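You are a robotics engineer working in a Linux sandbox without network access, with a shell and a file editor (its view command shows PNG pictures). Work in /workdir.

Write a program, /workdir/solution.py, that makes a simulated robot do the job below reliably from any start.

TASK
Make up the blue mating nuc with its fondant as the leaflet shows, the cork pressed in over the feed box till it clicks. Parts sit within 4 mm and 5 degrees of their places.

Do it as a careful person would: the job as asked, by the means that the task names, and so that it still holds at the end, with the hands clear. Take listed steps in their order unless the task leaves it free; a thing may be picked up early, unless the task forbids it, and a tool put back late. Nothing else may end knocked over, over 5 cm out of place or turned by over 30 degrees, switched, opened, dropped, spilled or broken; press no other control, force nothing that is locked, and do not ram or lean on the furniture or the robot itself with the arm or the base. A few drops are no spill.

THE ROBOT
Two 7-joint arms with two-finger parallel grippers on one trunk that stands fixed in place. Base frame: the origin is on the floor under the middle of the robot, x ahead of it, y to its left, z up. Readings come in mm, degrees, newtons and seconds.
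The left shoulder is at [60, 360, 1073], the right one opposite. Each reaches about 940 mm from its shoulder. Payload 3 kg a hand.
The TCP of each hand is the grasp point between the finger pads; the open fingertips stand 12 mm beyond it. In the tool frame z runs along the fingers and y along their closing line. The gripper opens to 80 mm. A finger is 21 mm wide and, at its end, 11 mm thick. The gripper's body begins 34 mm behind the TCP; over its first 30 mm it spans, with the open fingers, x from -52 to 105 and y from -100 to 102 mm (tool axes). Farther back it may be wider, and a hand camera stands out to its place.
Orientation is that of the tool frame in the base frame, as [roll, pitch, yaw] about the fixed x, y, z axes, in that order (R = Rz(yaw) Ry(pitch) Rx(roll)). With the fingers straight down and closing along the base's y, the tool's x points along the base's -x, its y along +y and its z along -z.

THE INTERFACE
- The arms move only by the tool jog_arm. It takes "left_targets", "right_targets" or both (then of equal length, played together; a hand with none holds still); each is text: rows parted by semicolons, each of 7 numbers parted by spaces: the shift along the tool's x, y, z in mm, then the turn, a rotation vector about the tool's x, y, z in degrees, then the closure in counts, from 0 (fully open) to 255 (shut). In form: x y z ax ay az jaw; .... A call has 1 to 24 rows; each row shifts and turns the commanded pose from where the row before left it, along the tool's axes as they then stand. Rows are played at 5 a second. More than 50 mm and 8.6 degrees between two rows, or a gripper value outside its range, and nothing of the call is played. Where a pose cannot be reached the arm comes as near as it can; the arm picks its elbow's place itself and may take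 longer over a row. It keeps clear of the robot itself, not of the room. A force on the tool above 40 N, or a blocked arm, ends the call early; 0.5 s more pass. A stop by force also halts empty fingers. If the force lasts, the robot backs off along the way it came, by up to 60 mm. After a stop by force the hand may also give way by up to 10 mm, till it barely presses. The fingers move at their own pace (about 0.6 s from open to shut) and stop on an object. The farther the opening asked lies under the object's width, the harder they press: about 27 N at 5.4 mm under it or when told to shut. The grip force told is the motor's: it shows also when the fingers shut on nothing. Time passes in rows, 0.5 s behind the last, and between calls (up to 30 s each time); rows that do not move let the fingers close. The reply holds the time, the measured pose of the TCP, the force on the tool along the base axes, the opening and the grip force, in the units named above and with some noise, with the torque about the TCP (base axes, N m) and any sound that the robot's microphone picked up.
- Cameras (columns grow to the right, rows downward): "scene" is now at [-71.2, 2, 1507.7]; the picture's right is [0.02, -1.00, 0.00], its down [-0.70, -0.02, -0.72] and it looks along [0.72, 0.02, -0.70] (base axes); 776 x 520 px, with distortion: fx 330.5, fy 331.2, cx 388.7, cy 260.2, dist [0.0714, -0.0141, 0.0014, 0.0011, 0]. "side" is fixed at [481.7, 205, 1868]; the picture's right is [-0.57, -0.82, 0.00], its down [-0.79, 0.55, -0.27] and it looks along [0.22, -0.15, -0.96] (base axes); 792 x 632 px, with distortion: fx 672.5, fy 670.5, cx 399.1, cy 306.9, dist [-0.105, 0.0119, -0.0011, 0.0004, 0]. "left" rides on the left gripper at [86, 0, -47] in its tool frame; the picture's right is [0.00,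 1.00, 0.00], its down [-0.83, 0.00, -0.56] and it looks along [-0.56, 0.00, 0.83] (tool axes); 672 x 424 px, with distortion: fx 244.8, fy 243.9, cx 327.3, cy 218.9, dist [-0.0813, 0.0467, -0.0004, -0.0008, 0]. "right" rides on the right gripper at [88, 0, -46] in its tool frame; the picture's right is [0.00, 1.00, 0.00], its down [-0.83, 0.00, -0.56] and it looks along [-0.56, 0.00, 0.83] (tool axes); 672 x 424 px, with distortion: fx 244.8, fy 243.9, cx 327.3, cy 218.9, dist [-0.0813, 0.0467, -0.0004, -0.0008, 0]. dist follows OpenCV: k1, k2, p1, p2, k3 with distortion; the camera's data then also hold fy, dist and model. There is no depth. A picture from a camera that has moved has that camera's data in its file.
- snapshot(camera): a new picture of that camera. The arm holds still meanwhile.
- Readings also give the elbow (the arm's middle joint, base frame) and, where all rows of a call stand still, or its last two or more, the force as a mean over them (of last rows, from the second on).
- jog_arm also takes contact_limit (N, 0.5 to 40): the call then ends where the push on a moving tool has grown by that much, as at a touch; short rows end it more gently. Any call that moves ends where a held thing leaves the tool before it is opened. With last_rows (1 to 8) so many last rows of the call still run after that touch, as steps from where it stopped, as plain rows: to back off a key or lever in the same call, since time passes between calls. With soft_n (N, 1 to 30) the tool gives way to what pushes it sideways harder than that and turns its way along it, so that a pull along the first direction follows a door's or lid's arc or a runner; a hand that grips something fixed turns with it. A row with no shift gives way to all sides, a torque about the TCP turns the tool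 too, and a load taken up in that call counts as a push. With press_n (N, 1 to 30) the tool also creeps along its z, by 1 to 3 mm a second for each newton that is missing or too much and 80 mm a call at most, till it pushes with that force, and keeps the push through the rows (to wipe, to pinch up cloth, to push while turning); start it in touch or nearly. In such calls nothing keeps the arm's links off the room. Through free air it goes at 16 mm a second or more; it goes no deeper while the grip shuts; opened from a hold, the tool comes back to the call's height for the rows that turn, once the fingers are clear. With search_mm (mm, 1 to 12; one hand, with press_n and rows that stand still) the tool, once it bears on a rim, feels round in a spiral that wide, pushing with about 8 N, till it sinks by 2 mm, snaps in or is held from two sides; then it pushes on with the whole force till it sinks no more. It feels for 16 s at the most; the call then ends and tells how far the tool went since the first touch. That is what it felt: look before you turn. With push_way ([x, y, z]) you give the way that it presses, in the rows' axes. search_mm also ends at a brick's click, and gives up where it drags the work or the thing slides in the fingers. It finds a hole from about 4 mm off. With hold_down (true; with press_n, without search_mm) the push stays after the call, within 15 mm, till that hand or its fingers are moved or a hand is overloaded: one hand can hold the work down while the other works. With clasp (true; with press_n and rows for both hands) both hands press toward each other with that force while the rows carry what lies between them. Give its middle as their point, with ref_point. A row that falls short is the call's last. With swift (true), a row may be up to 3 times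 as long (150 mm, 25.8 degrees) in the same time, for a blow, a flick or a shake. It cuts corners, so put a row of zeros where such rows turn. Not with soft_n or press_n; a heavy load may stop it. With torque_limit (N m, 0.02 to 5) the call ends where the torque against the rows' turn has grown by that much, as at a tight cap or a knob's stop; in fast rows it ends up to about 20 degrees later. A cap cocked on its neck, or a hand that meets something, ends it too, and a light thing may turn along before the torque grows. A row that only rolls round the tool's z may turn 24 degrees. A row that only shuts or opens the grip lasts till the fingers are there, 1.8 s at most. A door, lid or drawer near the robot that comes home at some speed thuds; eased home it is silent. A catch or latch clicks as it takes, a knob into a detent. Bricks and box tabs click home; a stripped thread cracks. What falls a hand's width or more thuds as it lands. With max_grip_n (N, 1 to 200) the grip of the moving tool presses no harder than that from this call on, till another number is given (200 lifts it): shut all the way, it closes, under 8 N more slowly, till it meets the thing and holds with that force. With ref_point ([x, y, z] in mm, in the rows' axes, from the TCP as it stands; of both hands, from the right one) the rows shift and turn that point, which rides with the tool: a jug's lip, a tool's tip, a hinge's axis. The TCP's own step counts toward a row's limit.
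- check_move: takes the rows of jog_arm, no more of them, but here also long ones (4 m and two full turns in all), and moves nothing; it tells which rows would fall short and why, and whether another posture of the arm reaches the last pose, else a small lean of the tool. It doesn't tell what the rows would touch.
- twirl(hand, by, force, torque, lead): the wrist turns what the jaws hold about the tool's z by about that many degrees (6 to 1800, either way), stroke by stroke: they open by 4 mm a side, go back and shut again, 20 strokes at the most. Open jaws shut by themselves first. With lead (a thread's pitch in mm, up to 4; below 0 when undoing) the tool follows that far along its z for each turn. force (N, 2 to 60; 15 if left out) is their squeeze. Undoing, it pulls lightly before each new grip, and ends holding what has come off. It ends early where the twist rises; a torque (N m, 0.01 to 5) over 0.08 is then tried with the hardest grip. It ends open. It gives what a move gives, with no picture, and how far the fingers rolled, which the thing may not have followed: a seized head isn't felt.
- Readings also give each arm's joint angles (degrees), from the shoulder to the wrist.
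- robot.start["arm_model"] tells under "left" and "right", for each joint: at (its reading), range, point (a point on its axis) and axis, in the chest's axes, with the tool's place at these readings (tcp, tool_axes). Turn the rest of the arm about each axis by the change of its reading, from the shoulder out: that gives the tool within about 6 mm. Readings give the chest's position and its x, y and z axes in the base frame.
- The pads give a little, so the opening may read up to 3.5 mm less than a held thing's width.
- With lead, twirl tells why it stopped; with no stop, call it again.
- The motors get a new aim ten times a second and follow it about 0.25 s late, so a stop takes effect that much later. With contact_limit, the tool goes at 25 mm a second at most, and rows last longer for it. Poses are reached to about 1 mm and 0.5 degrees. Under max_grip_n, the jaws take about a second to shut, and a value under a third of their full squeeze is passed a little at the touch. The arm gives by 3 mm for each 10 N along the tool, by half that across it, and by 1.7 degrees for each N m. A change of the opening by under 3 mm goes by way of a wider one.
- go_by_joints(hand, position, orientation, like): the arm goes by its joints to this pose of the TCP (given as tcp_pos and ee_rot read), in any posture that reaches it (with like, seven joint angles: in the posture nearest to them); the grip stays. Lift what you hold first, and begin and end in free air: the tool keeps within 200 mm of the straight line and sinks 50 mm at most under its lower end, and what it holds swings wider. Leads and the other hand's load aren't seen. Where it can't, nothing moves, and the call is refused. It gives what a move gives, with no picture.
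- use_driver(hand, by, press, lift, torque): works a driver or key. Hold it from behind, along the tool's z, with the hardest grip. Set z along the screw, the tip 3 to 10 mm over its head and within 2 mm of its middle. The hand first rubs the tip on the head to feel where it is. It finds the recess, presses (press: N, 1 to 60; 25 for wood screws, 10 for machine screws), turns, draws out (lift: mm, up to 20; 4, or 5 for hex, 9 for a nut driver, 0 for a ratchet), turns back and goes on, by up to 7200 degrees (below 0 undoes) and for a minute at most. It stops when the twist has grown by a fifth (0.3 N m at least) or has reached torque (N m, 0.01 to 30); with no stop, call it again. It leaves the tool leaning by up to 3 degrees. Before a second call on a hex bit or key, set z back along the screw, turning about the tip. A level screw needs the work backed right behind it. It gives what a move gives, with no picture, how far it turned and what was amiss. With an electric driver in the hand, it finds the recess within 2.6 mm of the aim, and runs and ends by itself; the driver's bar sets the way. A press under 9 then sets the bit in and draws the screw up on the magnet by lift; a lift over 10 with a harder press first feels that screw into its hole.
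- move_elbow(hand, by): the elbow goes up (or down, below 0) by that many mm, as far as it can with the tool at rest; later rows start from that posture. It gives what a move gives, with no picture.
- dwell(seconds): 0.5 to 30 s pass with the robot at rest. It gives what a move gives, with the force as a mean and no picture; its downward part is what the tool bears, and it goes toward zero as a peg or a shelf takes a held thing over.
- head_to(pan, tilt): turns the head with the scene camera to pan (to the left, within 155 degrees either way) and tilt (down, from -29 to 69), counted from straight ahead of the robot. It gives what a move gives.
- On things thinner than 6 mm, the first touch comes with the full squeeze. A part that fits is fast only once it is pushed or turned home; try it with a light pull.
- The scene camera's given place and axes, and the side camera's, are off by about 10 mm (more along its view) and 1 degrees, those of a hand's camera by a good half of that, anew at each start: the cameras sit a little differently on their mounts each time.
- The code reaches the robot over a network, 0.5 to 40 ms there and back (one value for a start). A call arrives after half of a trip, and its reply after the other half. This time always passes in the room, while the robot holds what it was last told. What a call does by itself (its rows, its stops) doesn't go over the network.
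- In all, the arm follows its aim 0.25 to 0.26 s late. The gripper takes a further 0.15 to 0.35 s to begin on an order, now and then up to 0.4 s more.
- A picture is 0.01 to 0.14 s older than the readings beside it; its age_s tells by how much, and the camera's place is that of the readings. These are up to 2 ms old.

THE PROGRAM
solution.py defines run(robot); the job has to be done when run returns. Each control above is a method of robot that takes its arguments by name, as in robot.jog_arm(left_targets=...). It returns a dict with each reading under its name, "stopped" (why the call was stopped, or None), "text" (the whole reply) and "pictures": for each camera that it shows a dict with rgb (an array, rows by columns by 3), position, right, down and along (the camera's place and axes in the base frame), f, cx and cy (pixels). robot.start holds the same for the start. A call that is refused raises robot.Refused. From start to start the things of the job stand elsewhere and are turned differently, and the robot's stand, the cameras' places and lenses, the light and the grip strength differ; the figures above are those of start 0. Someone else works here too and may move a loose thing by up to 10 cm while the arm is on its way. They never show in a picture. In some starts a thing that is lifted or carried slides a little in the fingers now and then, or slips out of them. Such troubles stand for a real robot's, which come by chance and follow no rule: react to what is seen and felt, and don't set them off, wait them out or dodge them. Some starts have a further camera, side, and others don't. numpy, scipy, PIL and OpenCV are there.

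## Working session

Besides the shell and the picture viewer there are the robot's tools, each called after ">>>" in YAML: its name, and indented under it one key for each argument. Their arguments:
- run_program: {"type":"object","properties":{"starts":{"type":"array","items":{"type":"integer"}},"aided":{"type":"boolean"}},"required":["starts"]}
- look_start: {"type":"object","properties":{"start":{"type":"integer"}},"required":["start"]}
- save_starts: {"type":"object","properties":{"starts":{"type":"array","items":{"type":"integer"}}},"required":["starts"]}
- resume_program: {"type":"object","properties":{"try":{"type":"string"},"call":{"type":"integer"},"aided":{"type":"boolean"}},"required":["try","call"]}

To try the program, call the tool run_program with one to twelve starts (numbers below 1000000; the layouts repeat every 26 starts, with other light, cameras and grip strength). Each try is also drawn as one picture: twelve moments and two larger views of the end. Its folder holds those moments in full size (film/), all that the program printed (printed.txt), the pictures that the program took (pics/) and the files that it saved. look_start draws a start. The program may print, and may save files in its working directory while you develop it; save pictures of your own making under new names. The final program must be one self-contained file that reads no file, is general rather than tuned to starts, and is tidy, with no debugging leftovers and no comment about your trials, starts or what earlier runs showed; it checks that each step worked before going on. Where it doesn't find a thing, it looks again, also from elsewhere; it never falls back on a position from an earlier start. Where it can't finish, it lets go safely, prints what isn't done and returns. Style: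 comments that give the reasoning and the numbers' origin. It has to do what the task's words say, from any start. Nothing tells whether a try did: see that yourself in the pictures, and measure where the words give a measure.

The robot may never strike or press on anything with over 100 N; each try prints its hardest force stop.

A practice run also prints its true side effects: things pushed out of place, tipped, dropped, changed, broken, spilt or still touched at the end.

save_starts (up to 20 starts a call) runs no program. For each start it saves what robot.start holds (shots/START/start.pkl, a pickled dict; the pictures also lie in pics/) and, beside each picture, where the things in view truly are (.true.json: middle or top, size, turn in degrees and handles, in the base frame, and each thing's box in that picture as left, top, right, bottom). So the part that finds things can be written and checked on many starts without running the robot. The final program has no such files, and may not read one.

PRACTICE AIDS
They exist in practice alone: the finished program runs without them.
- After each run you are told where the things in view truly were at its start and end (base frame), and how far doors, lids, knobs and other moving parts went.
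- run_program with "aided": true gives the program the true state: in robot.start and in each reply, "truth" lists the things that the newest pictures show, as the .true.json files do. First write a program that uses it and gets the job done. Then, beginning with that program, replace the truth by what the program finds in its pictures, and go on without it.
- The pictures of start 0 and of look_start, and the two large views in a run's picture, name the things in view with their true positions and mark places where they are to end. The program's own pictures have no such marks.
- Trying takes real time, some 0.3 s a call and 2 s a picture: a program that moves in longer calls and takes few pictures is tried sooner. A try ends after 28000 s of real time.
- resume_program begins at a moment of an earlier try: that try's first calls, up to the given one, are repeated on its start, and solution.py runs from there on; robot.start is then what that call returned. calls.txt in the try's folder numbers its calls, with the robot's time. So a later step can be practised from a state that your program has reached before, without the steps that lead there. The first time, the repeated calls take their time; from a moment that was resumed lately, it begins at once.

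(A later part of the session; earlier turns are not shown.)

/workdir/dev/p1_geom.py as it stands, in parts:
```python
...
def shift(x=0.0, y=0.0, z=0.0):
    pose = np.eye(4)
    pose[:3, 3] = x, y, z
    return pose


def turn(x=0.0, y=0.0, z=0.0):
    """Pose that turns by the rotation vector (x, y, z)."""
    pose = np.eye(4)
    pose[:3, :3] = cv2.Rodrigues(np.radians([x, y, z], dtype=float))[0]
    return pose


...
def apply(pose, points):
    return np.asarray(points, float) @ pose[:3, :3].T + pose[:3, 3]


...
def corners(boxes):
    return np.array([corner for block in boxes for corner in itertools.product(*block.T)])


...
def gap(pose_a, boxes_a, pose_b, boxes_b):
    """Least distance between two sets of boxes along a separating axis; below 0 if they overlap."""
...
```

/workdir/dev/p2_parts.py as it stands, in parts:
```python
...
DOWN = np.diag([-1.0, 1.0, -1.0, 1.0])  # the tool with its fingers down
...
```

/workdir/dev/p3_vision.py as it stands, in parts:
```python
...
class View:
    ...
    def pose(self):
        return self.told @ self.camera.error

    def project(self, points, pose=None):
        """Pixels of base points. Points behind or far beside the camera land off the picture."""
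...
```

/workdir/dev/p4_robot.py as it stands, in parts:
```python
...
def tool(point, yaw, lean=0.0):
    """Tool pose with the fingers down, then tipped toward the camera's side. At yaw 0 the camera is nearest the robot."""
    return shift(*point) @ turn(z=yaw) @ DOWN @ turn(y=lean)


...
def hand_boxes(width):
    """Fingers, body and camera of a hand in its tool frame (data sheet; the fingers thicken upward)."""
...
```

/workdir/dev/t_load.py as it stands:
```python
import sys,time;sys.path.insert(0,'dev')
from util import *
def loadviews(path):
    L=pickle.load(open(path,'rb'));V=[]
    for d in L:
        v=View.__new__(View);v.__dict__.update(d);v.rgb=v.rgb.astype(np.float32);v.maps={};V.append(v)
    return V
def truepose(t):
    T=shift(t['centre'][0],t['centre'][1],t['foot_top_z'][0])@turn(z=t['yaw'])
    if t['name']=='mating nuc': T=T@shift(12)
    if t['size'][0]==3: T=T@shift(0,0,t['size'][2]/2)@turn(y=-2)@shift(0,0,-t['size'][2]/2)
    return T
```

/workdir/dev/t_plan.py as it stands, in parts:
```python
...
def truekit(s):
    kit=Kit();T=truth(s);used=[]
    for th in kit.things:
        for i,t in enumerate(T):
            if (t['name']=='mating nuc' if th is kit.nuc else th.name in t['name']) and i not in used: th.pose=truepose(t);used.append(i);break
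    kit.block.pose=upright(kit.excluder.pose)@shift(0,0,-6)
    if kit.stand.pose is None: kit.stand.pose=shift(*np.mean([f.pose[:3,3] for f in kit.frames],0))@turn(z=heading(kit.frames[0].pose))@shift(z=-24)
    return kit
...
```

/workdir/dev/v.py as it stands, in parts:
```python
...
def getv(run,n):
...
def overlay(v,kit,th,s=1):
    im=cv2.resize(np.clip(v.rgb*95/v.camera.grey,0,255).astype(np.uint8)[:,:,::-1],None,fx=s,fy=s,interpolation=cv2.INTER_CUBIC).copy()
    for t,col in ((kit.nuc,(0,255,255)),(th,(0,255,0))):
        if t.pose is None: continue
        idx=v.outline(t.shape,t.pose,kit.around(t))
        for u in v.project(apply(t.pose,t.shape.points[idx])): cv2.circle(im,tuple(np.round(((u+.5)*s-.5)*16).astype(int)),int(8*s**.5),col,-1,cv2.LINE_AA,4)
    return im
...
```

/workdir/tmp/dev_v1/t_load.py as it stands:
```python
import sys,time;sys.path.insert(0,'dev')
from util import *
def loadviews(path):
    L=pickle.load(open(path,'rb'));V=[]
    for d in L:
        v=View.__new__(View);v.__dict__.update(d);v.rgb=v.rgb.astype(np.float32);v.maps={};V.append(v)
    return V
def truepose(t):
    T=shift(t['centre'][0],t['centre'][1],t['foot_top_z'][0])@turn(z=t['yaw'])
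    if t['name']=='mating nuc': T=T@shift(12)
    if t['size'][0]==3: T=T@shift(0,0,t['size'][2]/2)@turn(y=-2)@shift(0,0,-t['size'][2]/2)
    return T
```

```bash
cd /workdir; for d in runs/012_*; do echo "== $d"; grep -v "found\|^ *$\|\[v" $d/printed.txt | cut -c1-170 | grep -v '^  File\|^    '; done
```

```text
== runs/012_start30
nuc [640.4  85.9 740.    0.    0.  -87.3] 0.74
cal [636.4  92.1 740.    0.    0.  -87.1] [array([-2.4,  4.6,  0.7, -0. , -0.6, -0.1]), array([-0.6,  1.4, -3.8, -0.2,  0.2,  0.2])] [np.float64(0.93), np.float64(0.91), 
STEP inner cover t 42.5
inner cover: no hand gets at the inner cover
inner cover: no hand gets at the inner cover
inner cover: no hand gets at the inner cover
inner cover: no hand gets at the inner cover
inner cover: no hand gets at the inner cover
inner cover: no hand gets at the inner cover
Traceback (most recent call last):
<run_path>.Trouble: it would not go on its seat
== runs/012_start32
nuc [644.1 -79.  740.    0.    0.  -89.9] 0.78
cal [632.3 -71.2 740.   -0.   -0.  -90.6] [array([-5.8,  7.7,  4.1,  0. ,  0.2,  0.7]), array([ 0.6,  1.8, -3.5, -0.2,  0.2, -0.7])] [np.float64(0.92), np.float64(0.94), 
STEP inner cover t 43.3
 plan right [ 785.7 -428.6  759.     0.     0.   -89.8] open 26 price 0.8
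  see inner cover [-0.1  0.4 -0.1] 0.99
  see inner cover [ 0.3 -0.2  0. ] 0.86
 grip 9.7 27.8 [-0.9, 0.3, 0.4]
 held [-0.5 -0.1  0.2  0.1  0.   0.2] 0.88 w 9.7
  see nuc [0.2 0.5 0.1] 0.84
  STOP right row 3 (right hand): the force on the tool changed by as muc [699.  -72.8 879.1] goal [698.1 -72.3 877.4] [-1.5, -0.4, 2.3]
  down 0.0 [0.1 0.2 0.2] [-1.5, -0.4, 2.3] 9.7
  fits [94 39 35 29 22]
 placed [-0.   0.2  0.1 -0.1  0.   0. ] 0.95
STEP cork t 94.9
 plan right [ 623.7 -490.5  759.     0.     0.    15. ] open 50 price 0.0
  see cork [-0.8 -1.2  0. ] 0.75
  see cork [-0.5  0.3  0. ] 0.65
 grip 32.9 28.7 [0.3, -0.8, 0.8]
 held [-14.6  -0.   19.   -4.2 -18.5  -0.2] 0.35 w 32.9
  see inner cover [ 0.2  0.  -0.1] 0.93
  down 0.0 [ 0.  0. -2.] [-0.3, -0.3, 0.4] 32.9
  press -2.8 [-0.7, -0.1, 0.0] 32.9
  press -3.8 [1.1, 0.1, -0.1] 32.8
  press -4.7 [-0.3, 0.2, -0.4] 32.8
  press -5.8 [-0.5, 0.0, -0.3] 32.8
  press -6.9 [-0.6, 0.3, 0.8] 32.8
  press -6.8 [0.0, -0.8, -0.2] 32.8
  press -7.9 [-0.5, 0.6, -0.7] 32.8
  press -8.7 [-0.7, 0.1, -0.2] 32.8
  press -9.9 [0.5, -0.7, 0.0] 32.8
  press -11.8 [0.2, 0.5, -0.4] 32.8
  press -11.7 [0.2, 0.3, -0.3] 32.8
  press -13.3 [-0.6, 1.3, -0.7] 32.8
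  press -14.3 [0.8, 0.4, -0.2] 32.8
  press -15.2 [0.7, -0.9, 0.6] 32.8
  press -16.2 [0.6, 0.2, -1.0] 32.8
  press -17.1 [1.1, 0.8, 0.2] 32.8
  fits [45 43 50 36  9]
 placed [ 4.3 -2.1  0.1  0.  -0.  -0. ] 0.45
cork: no hand gets at the cork
cork: the cork is not to be seen
cork: the cork is not to be seen
cork: the cork is not to be seen
cork: the cork is not to be seen
Traceback (most recent call last):
<run_path>.Trouble: it would not go on its seat
== runs/012_start48
nuc [636.2 151.3 740.   -0.   -0.  -96.8] 0.63
cal [637.3 149.3 740.   -0.   -0.  -96.7] [array([ -2.9,  -0.5, -13.9,  -0.1,   0.5,  -0.2]), array([-3.8,  6.9,  6.3,  0.8, -0.2,  0. ])] [np.float64(0.91), np.float64(0
STEP inner cover t 43.6
 plan right [ 778.3 -153.7  758.8    5.   -10.   -82.8] open 26 price 9.1
  see inner cover [-0.4 -0.3 -0.1] 0.96
  see inner cover [-1.6  0.3  0.1] 0.72
 grip 9.5 38.0 [-0.6, -0.3, 0.1]
 held [0.3 0.2 4.1 0.7 0.4 0.1] 0.92 w 9.3
  see nuc [ 1.2 -0.  -0.3] 0.85
  STOP right row 3 (right hand): the force on the tool changed by as muc [703.3 139.8 882.8] goal [702.9 139.2 881.3] [0.3, -0.9, 0.9]
  down 0.0 [-1.4  0.8 -0.2] [0.3, -0.9, 0.9] 9.3
  fits [93 30 31 29 20]
 placed [-1.   1.1 -0.  -0.2  0.   0. ] 0.94
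STEP cork t 96.2
 plan right [ 609.7 -239.1  759.    -0.    -5.    95. ] open 50 price 0.8
  see cork [-1.3 -1.5  0. ] 0.82
  see cork [-0.1 -0.1  0. ] 0.62
  STOP right row 8 (right hand): the force on the tool changed by as muc [ 608.5 -240.4  771.4] goal [ 609.3 -241.1  759.2] [0.1, -0.3, -0.1]
cork: the fingers met something
 plan right [ 609.9 -239.7  758.8    0.   -10.   110. ] open 50 price 1.3
  see cork [-0.2 -2.1  0. ] 0.72
  see cork [-1.2  0.2  0. ] 0.72
 grip 32.6 37.7 [-0.1, 0.3, 0.4]
 held [ -6.6  -0.   20.   -0.3 -11.    0. ] 0.16 w 32.6
  see inner cover [ 1.1 -0.4 -0.1] 0.89
  down 0.0 [ 0.5 -0.1 -1.8] [-0.5, 0.5, -0.2] 32.6
  press -2.9 [-0.5, -0.4, 0.4] 32.6
  press -3.9 [-0.6, -0.5, -0.1] 32.6
  press -5.1 [1.0, 0.8, -1.1] 32.6
  press -6.0 [0.2, 0.8, 0.2] 32.6
  press -7.0 [0.1, -0.4, 1.2] 32.6
  press -7.9 [-0.7, -0.6, -0.4] 32.6
  press -9.0 [0.2, 0.0, -0.1] 32.6
  press -10.1 [0.1, 0.0, -0.4] 32.6
  press -11.0 [0.3, -0.2, -0.2] 32.6
  press -12.0 [0.1, 0.0, -0.6] 32.6
  press -13.0 [-0.6, 0.5, 0.5] 32.6
  press -13.9 [-0.3, 0.8, -0.3] 32.6
  press -14.3 [0.8, -0.4, 1.3] 32.6
  press -14.4 [-0.1, 0.8, 1.8] 32.6
  press -14.9 [1.0, -1.1, 2.9] 32.6
  press -15.1 [1.7, 0.8, 5.6] 32.6
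  fits [31 41 43 45  9]
 placed [ 4.8 -2.2  0.   0.  -0.  -0. ] 0.31
cork: no hand gets at the cork
cork: the cork is not to be seen
cork: the cork is not to be seen
cork: the cork is not to be seen
Traceback (most recent call last):
<run_path>.Trouble: it would not go on its seat
== runs/012_start50
nuc [627.1 140.5 740.    0.    0.  -89.8] 0.62
cal [625.  139.7 740.   -0.   -0.  -90.7] [array([ 1.2, -0.3, 15.7, -0.2,  0.1,  0.7]), array([-2.8, -0.3,  0.6, -0. , -0.5, -0.6])] [np.float64(0.92), np.float64(0.9), n
STEP inner cover t 42.2
 relay [ 850. -300.  740.    0.    0.    0.]
 plan right [ 800.6 -286.1  759.     0.     0.   160.5] open 26 price 4.0
  see inner cover [-1.  -0.5 -0. ] 0.89
  see inner cover [-0.3 -0.   0. ] 0.98
 grip 9.6 43.4 [0.0, 0.1, -0.1]
  STOP right row 10 (right hand): the force on the tool changed by as mu [ 732.5 -300.6  759.3] goal [ 730.9 -300.2  757.5] [0.8, 0.9, 0.0]
 plan right [ 810.5 -365.7  759.     0.     0.   180. ] open 26 price 2.6
  see inner cover [ 0.6 -0.7 -0.1] 0.95
  see inner cover [-0.1 -0.4 -0. ] 0.96
 grip 9.7 42.8 [0.4, 0.4, 0.2]
 held [-0.4  0.3  0.5 -0.  -0.2  0.1] 0.92 w 9.7
  see nuc [ 0.5 -1.3 -0.6] 0.76
  settle 5 [ 0.5 -0.7  0.5] [-0.  -0.1  0.1]
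  STOP right row 3 (right hand): the force on the tool changed by as muc [558.8 181.6 879.1] goal [558.3 181.6 878.1] [-0.8, 0.4, 0.5]
  down 0.0 [-1.1 -0.  -0.2] [-0.8, 0.4, 0.5] 9.7
  fits [97 52 33 35 26]
 placed [-0.7 -0.2 -0.2  0.   0.  -0.1] 0.98
STEP cork t 134.6
 plan right [ 670.7 -228.2  758.6   -0.   -15.   100. ] open 50 price 2.4
  see cork [-0.7 -0.8  0. ] 0.72
  see cork [ 0.4 -0.9  0. ] 0.5
 grip 32.6 43.7 [0.1, 0.2, 0.4]
 held [-1.   0.   0.5 -0.5  0.7  0. ] 0.85 w 32.6
  see inner cover [0.4 0.5 0.1] 0.82
  settle 5 [ 0.7  0.  -0.7] [ 0.2 -0.1 -0.3]
  down 2.4 [ 0.4 -0.6  2.1] [0.5, 1.5, 1.3] 32.6
  press 0.9 [0.2, 0.0, 0.2] 32.6
  press 0.7 [0.2, 0.7, 2.5] 32.6
  press 0.7 [-1.4, 0.1, 4.0] 32.6
  press 0.6 [-0.6, -0.6, 6.2] 32.6
  press 0.6 [-0.7, 0.2, 7.8] 32.6
  press 0.6 [-2.0, 0.5, 7.4] 32.6
  press 0.6 [-2.3, -0.5, 10.8] 32.6
  press 0.6 [-2.7, -1.2, 12.9] 32.6
  press 0.5 [-4.0, -3.4, 15.0] 32.6
  press 0.5 [-3.3, -4.3, 16.6] 32.6
  press 0.5 [-5.4, -3.1, 17.9] 32.6
  press 0.5 [-3.9, -2.5, 18.3] 32.6
  press 0.5 [-4.9, -3.1, 21.9] 32.6
  press 0.5 [-8.2, -7.3, 33.2] 32.6
  fits [72 45 36 30 24]
 placed [-0.  -1.5 -0.  -0.1 -0.   0. ] 0.72
STEP roof t 184.8
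 plan left [867.4 328.  793.    5.   -0.  -86.6] open 36 price 8.0
  see roof [ 0.5  0.8 -0.1] 1.0
  see roof [-0.7  0.   0.2] 0.76
 grip 19.6 42.9 [0.6, 0.0, 3.9]
 held [-0.5 -0.   7.1  0.  -0.   0.1] 0.94 w 19.5
  see nuc [-0.2  2.5 -0.2] 0.83
  STOP left row 6 (left hand): the force on the tool changed by as much [625.1 140.1 911. ] goal [622.6 142.  911.2] [0.1, -0.3, -0.5]
  down 0.0 [ 0.2 -1.  -0.1] [0.1, -0.3, -0.5] 19.5
  fits [ 0 47 38 25 21]
 placed [ 6.1 -4.2  5.5 -1.1  0.7  0.8] 0.48
 plan left [622.4 133.6 906.5  -1.1   0.7 -90.6] open 36 price 0.0
  see roof [-2.9  1.   0. ] 0.5
  see roof [-0.8 -1.5  0.2] 0.46
 grip 19.5 42.7 [-1.2, 0.0, 1.3]
 held [ 1.9  0.3  5.9 -0.8 -0.7  0.1] 0.85 w 19.5
  see nuc [-0.4 -1.7  0.6] 0.83
  STOP left row 3 (left hand): the force on the tool changed by as much [624.5 139.  912.2] goal [624.4 138.9 903.6] [0.3, 0.6, -0.6]
  down 0.0 [-0.9  0.3  5.4] [0.3, 0.6, -0.6] 19.4
 held [-0.2 -0.2  5.5  0.2 -0.  -0. ] 0.89 w 19.4
  see nuc [-0.2  0.1 -0. ] 0.83
  STOP left row 6 (left hand): the force on the tool changed by as much [624.  138.3 912.2] goal [624.3 138.5 910.1] [-0.1, 0.2, -1.0]
  down 0.0 [ 0.2 -0.9 -0.1] [-0.1, 0.2, -1.0] 19.4
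  fits [ 0 50 30 10 19]
 placed [ 7.4 -3.   5.2 -1.3  0.2  0. ] 0.5
 plan left [622.  133.  906.2  -1.3   0.2 -90.8] open 36 price 0.0
  see roof [-5.1  0.4  0.1] 0.59
  see roof [-2.  -0.9  0.1] 0.48
 grip 19.9 42.9 [1.0, 0.2, 2.8]
 held [ 0.4  0.2  6.1 -0.8 -0.1 -0.1] 0.89 w 19.9
  see nuc [ 0.3 -1.1 -0. ] 0.84
  STOP left row 6 (left hand): the force on the tool changed by as much [623.9 138.5 907. ] goal [623.9 139.6 904.8] [-0.3, 0.2, -1.2]
  down 0.0 [ 1.   0.6 -0.1] [-0.3, 0.2, -1.2] 19.9
  fits [ 0 52 36 34 28]
 placed [ 6.3 -2.6  4.8 -0.5  0.5  0.3] 0.53
 plan right [621.1 133.7 905.8   0.5  -0.5  89.5] open 36 price 0.0
  see roof [ 3.7  0.8 -0.2] 0.62
  see roof [ 4.8 -1.1  0.1] 0.57
 grip 19.3 43.2 [1.8, 0.1, 0.2]
 held [-14.    0.2   5.4   0.7  -0.    0.1] 0.99 w 19.3
  see nuc [ 0.1 -1.6 -0.3] 0.55
  STOP right row 6 (right hand): the force on the tool changed by as muc [623.2 126.  906.2] goal [621.1 132.  909.1] [-0.7, 0.0, -2.1]
  down 0.0 [-0.   1.2 -0.2] [-0.7, 0.0, -2.1] 19.3
  fits [ 0 52 27 25 28]
 placed [-6.2  4.6  4.6  0.8 -0.1  0. ] 0.52
 plan left [626.5 146.2 905.6   0.8  -0.1 -91.1] open 36 price 0.0
  see roof [-1.4 -0.8  0.1] 0.6
  see roof [-3.9  1.3  0. ] 0.65
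 grip 19.4 42.4 [-2.0, 0.7, 0.5]
 held [-10.4  -0.    4.6   0.6   0.4  -0.1] 0.9 w 19.4
  see nuc [-0.4  2.1  0.4] 0.8
  STOP left row 6 (left hand): the force on the tool changed by as much [625.2 150.9 905.7] goal [622.6 149.1 905.5] [-0.2, -0.4, -1.9]
  down 0.0 [-0.   1.2  0.2] [-0.2, -0.4, -1.9] 19.4
  fits [ 0 49 40 20 27]
 placed [ 6.8 -2.9  6.1 -0.7  0.5  0.2] 0.49
 plan left [621.5 133.4 907.1  -0.7   0.5 -90.5] open 36 price 0.0
  see roof [-4.2  0.7 -0. ] 0.49
  see roof [-1.6 -1.6  0.2] 0.45
  settle 3 [-0.6  0.2 -0.2] [0.1 0.1 0. ]
 grip 19.6 42.7 [0.4, 0.1, -1.1]
 held [ 1.2 -0.7  6.  -0.3 -0.  -0.5] 0.77 w 19.6
  see nuc [-0.3 -0.3 -0.2] 0.85
  settle 3 [-0.4 -0.2  0. ] [ 0.  -0.1  0.1]
  STOP left row 6 (left hand): the force on the tool changed by as much [624.8 138.6 936.5] goal [625.  139.5 933.3] [-0.1, -0.2, -2.5]
 held [0.4 0.7 0.8 0.5 0.1 0.6] 0.86 w 19.6
  see nuc [-0.1 -0.  -0. ] 0.86
  STOP left row 7 (left hand): the force on the tool changed by as much [624.  137.9 907.8] goal [623.4 138.3 906.2] [-0.4, 0.5, -2.1]
  down 0.0 [1.2 0.1 0.1] [-0.4, 0.5, -2.1] 19.6
  fits [ 0 50 32 35 23]
 placed [ 6.  -2.7  5.1 -0.5  0.7  0.5] 0.51
Traceback (most recent call last):
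<run_path>.Trouble: it would not go on its seat
```

```bash
cd /workdir && export OMP_NUM_THREADS=1 && ls runs/012_start48 runs/012_start32 | grep pkl | tr '\n' ' '; grep "found" runs/012_start48/printed.txt | sed -n '8,15p'; cat > tmp/z.py <<'E'
import sys
sys.argv=sys.argv[:1]
exec(open('dev/v.py').read().split("if __name__")[0])
ims=[]
for run,n in (('012_start48',7),('012_start48',10),('012_start32',8),('012_start32',9)):
    V,kit,th=getv(run,n)
    ims+=[overlay(v,kit,th) for v in V]
ims=ims[:6]
cv2.imwrite('tmp/a.png',np.vstack([np.hstack(ims[i:i+2]) for i in range(0,len(ims),2)]))
E
python3 tmp/z.py
```

```text
v001_stock.pkl v002_take.pkl v003_take.pkl v004_hold.pkl v005_done.pkl v006_take.pkl v007_take.pkl v008_hold.pkl v009_done.pkl v010_stock.pkl v011_stock.pkl v012_stock.pkl v013_stock.pkl v014_stock.pkl v001_stock.pkl v002_take.pkl v003_take.pkl v004_hold.pkl v005_done.pkl v006_take.pkl v007_take.pkl v008_stock.pkl v009_take.pkl v010_take.pkl v011_hold.pkl v012_done.pkl v013_stock.pkl v014_stock.pkl v015_stock.pkl v016_stock.pkl   found frame stand [674.9 448.3  91.5] 0.76
  found feed box [634.6 -69.9  84.9] 0.76
  found queen excluder [807.6 103.4  86.4] 0.79
  found slotted block [806.8 104.9  86.4] 0.83
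  found entrance gate [810.9 157.9  86.3] 0.8
  found vent screen [804.3  49.2  87.2] 0.76
  found fondant block [ 704.5 -301.2   12.4] 0.87
  found fondant block [ 595.  -153.5   82.4] 0.84
```

View /workdir/tmp/a.png

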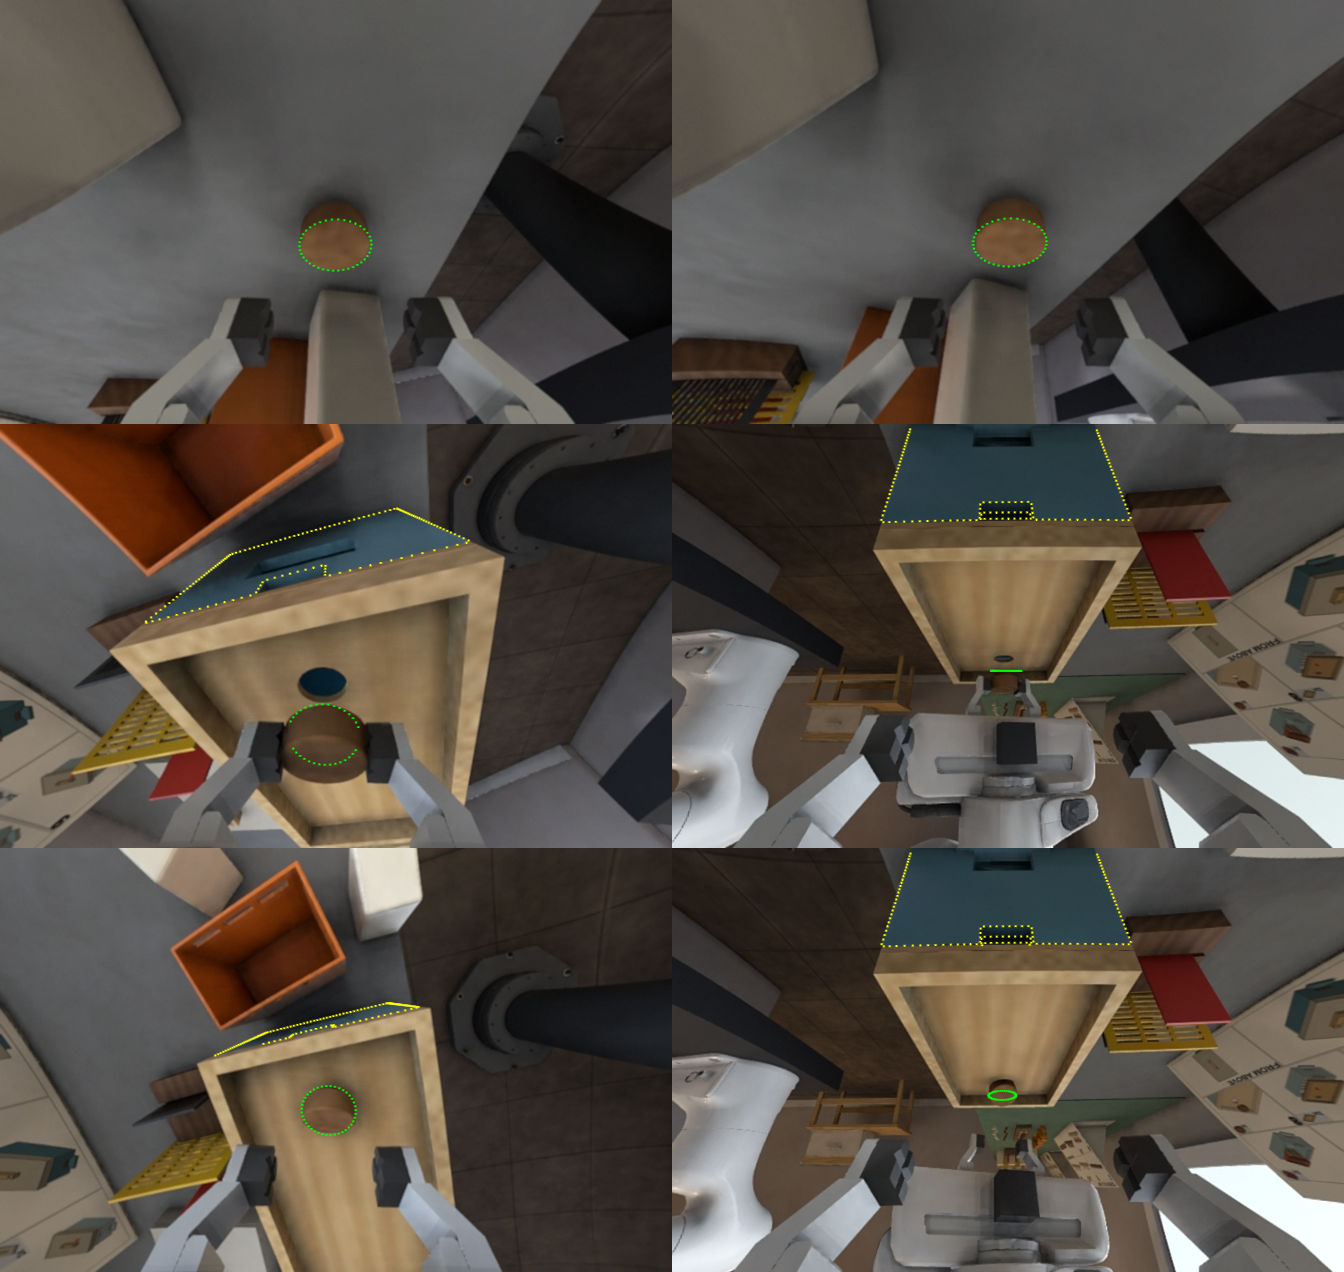

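```bash
cd /workdir && export OMP_NUM_THREADS=1 && cat > tmp/z.py <<'E'
import sys
sys.argv=sys.argv[:1]
exec(open('dev/v.py').read().split("if __name__")[0])
ims=[]
for run,n in (('011_start11',15),('011_start11',9),('012_start32',8),('012_start50',10)):
    V,kit,th=getv(run,n); v=V[1]; s=3
    P=min(v.screens,key=lambda sc:-len(sc[1]))
    im=cv2.resize(np.clip((v.rgb/v.camera.grey)**.7*110,0,255).astype(np.uint8)[:,:,::-1],None,fx=s,fy=s,interpolation=cv2.INTER_CUBIC).copy()
    for b in P[1]:
        c=corners([b]);u=(v.project(apply(P[0],c))+.5)*s-.5
        for i in range(8):
            for k in (1,2,4):
                if i&k==0: cv2.line(im,tuple(u[i].round().astype(int)),tuple(u[i|k].round().astype(int)),(0,0,255),1,cv2.LINE_AA)
    m=((v.project(apply(P[0],[0,0,-60]))+.5)*s).astype(int)
    im=cv2.copyMakeBorder(im,400,400,400,400,0)
    ims.append(im[m[1]+400-230:m[1]+400+230,m[0]+400-340:m[0]+400+340])
cv2.imwrite('tmp/a.png',np.vstack([np.hstack(ims[i:i+2]) for i in range(0,len(ims),2)]))
E
python3 tmp/z.py
```

```text
Traceback (most recent call last):
  File "/workdir/tmp/z.py", line 6, in <module>
    V,kit,th=getv(run,n); v=V[1]; s=3
                            ~^^^
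IndexError: list index out of range
```

View /workdir/tmp/a.png

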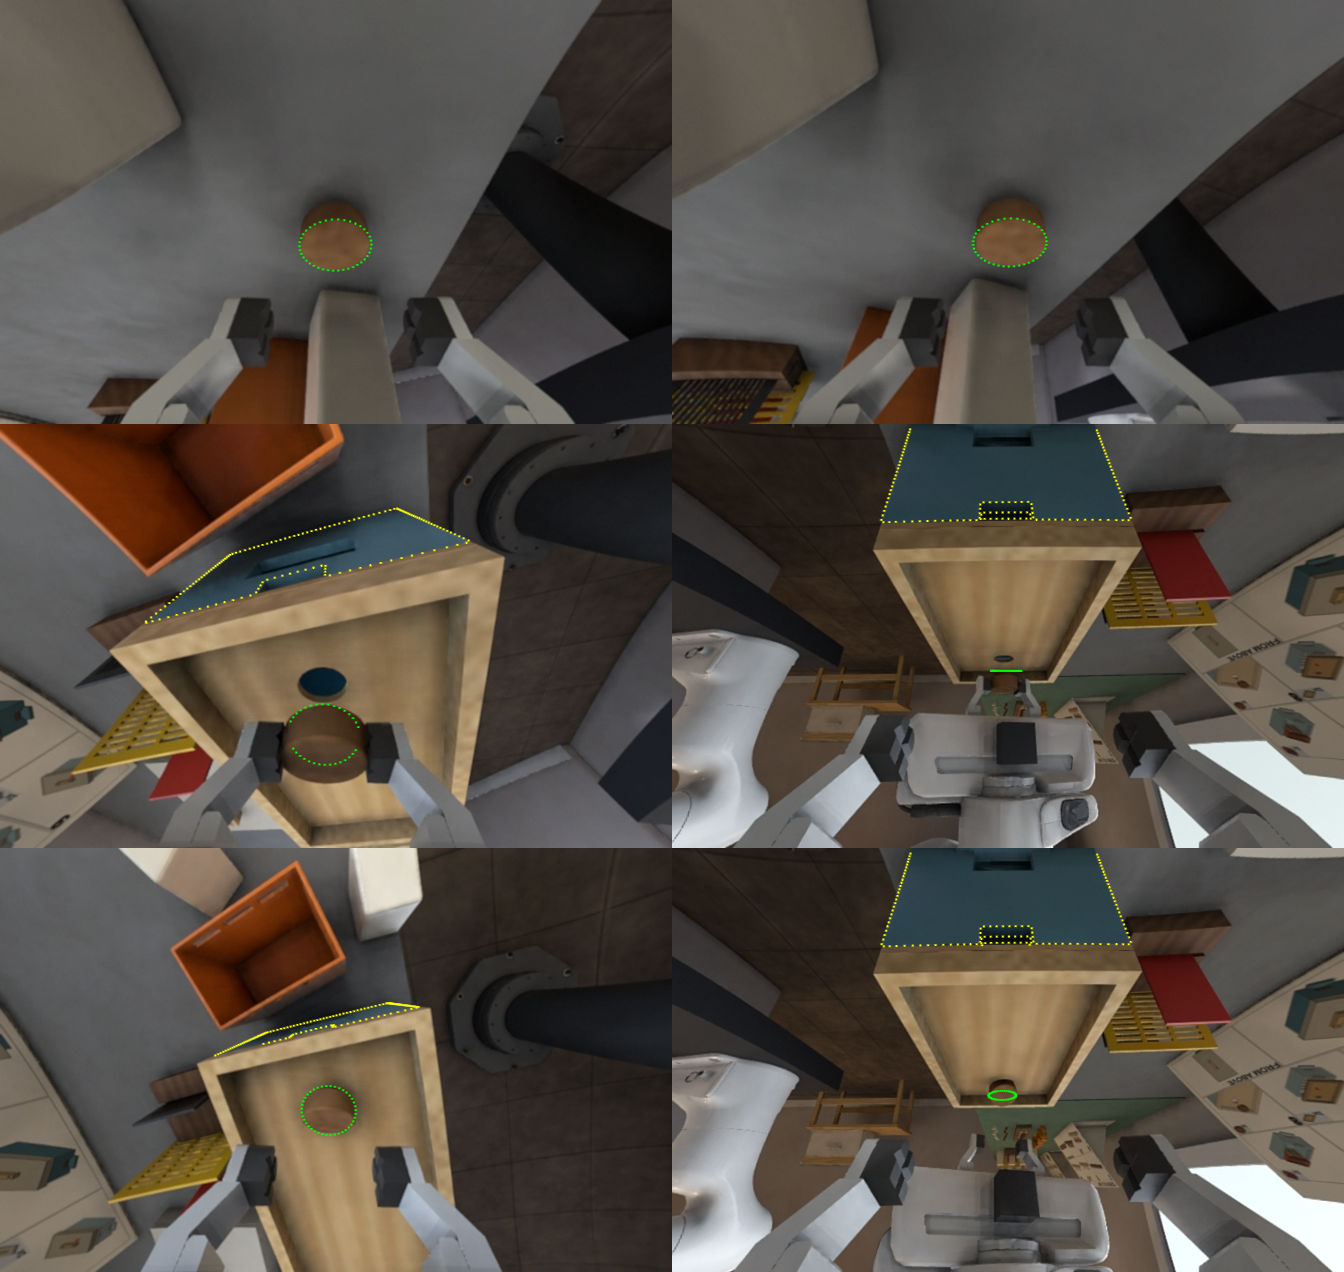

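```bash
cd /workdir && export OMP_NUM_THREADS=1 && sed -i "s/('012_start50',10)/('011_start11',5)/" tmp/z.py && rm tmp/a.png && python3 tmp/z.py
```

```text
(no output)
```

View /workdir/tmp/a.png

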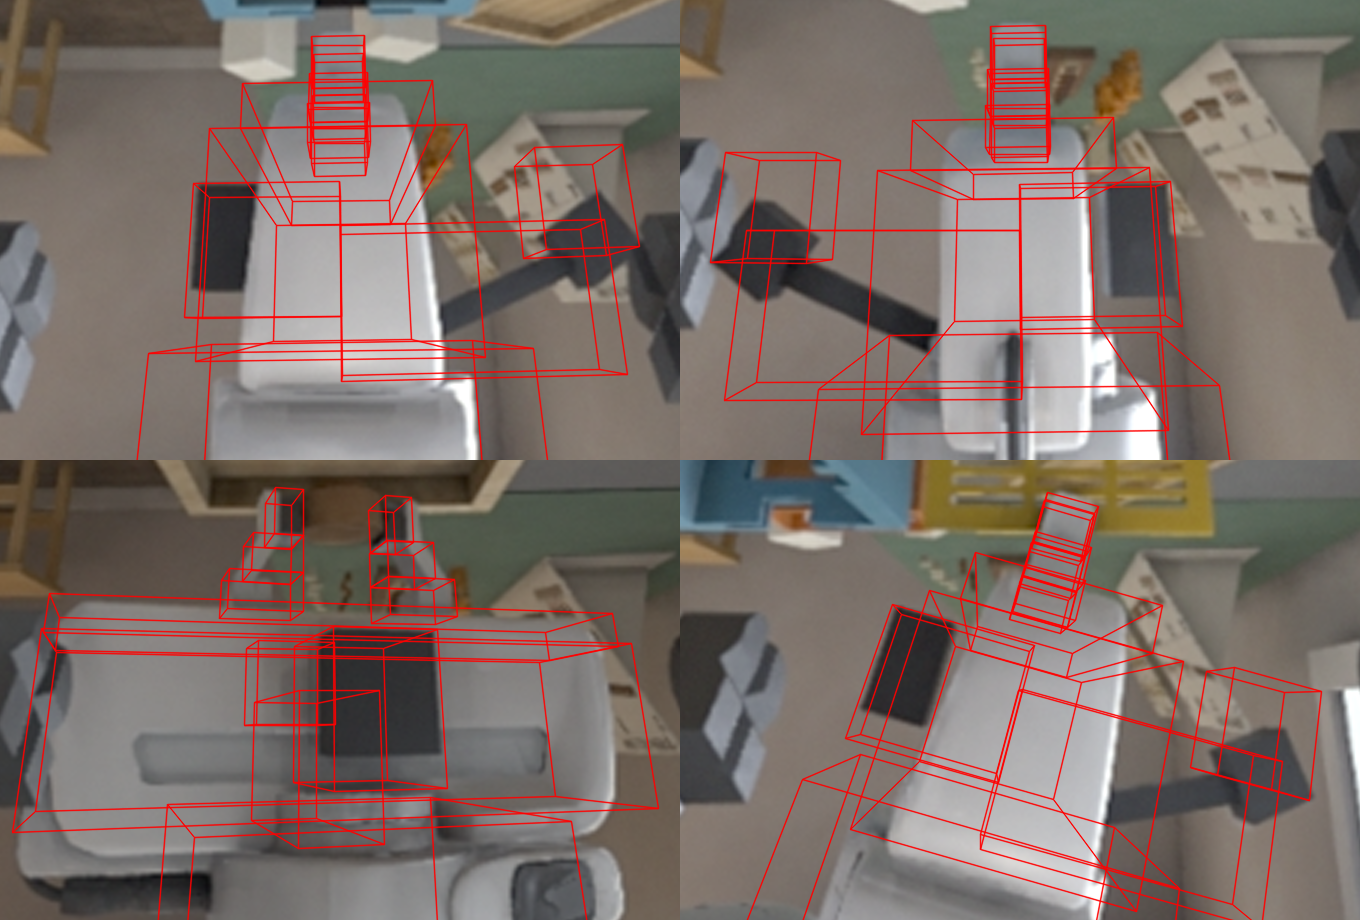

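```bash
cd /workdir && export OMP_NUM_THREADS=1 && cat > tmp/z.py <<'E'
import sys
sys.argv=sys.argv[:1]
exec(open('dev/t_plan.py').read().split("if __name__")[0])
kit=truekit(22); kit.cover.pose=None
for P,w in ((tool([608.5,-240.4,771.4],95,-5),50),(tool([609,-240,759],110,-10),50)):
  for t in kit.known:
    g=[gap(P,np.array([b]),t.pose,t.shape.boxes) for b in hand_boxes(w)]
    if min(g)<25: print(t.name,t.pose[:2,3],np.round(g,0))
kit=truekit(22);P=shift(778,-153.7,758.8)@turn(z=-82.8)@turn(5,-10)@DOWN
for t in kit.known:
    g=[gap(P,np.array([b]),t.pose,t.shape.boxes) for b in hand_boxes(26)]
    if min(g)<25: print('cover grip:',t.name,t.pose[:2,3],np.round(g,0))
E
python3 tmp/z.py; grep -n "found feed" runs/012_start48/printed.txt; sed -n 28,62p runs/012_start48/calls.txt | tr '\n' ';'
```

```text
fondant block [ 594. -155.] [ 52.  53.  54.  46.  47.  49.  36.  29.   9. 132.  63.  51.]
fondant block [ 704. -302.] [87. 87. 87. 45. 42. 40. 19. 10. 53. 47. 47. 41.]
cork [ 609. -240.] [  9.  18.  31.   7.  18.  31.  44.  56.  56.  58.  70. 110.]
fondant block [ 594. -155.] [ 58.  60.  62.  41.  44.  46.  35.  29.  10. 130.  64.  44.]
fondant block [ 704. -302.] [78. 78. 77. 56. 53. 51. 35. 22. 55. 22. 25. 23.]
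cork [ 609. -240.] [ 8.  8. 20.  8.  8. 18. 30. 42. 43. 60. 56. 96.]
cover grip: inner cover [ 845. -149.] [ 1.  7. 17.  8.  9. 15. 27. 37. 42. 13. 40. 86.]
cover grip: feed box [634. -72.] [106. 105. 103.  70.  61.  51.  22.   6.  69.  50.  50.  20.]
11:  found feed box [634.6 -69.9  84.9] 0.76
50:  found feed box [631.5 -66.2  85.8] 0.79
96:  found feed box [631.5 -66.2  85.8] 0.75
121:  found feed box [631.8 -66.7  85.8] 0.77
146:  found feed box [631.3 -66.4  85.8] 0.78
171:  found feed box [631.6 -66.4  85.7] 0.78
28 79.1 s jog_arm;29 84.5 s jog_arm;30 86.4 s jog_arm;31 88.7 s jog_arm;32 88.8 s snapshot;33 88.8 s snapshot;34 91.1 s jog_arm;35 92.3 s jog_arm;36 93.3 s jog_arm;37 94.7 s jog_arm;38 96.2 s jog_arm;39 96.2 s snapshot;40 96.3 s snapshot;41 100.3 s jog_arm;42 100.3 s snapshot;43 102.7 s jog_arm;44 102.8 s snapshot;45 105.2 s jog_arm;46 108.9 s jog_arm;47 109.0 s snapshot;48 113.1 s jog_arm;49 113.2 s snapshot;50 121.0 s jog_arm;51 121.1 s snapshot;52 123.3 s jog_arm;53 123.3 s snapshot;54 126.0 s jog_arm;55 127.9 s jog_arm;56 129.2 s jog_arm;57 132.8 s jog_arm;58 136.3 s jog_arm;59 138.9 s jog_arm;60 138.9 s snapshot;61 138.9 s snapshot;62 140.7 s jog_arm;
```

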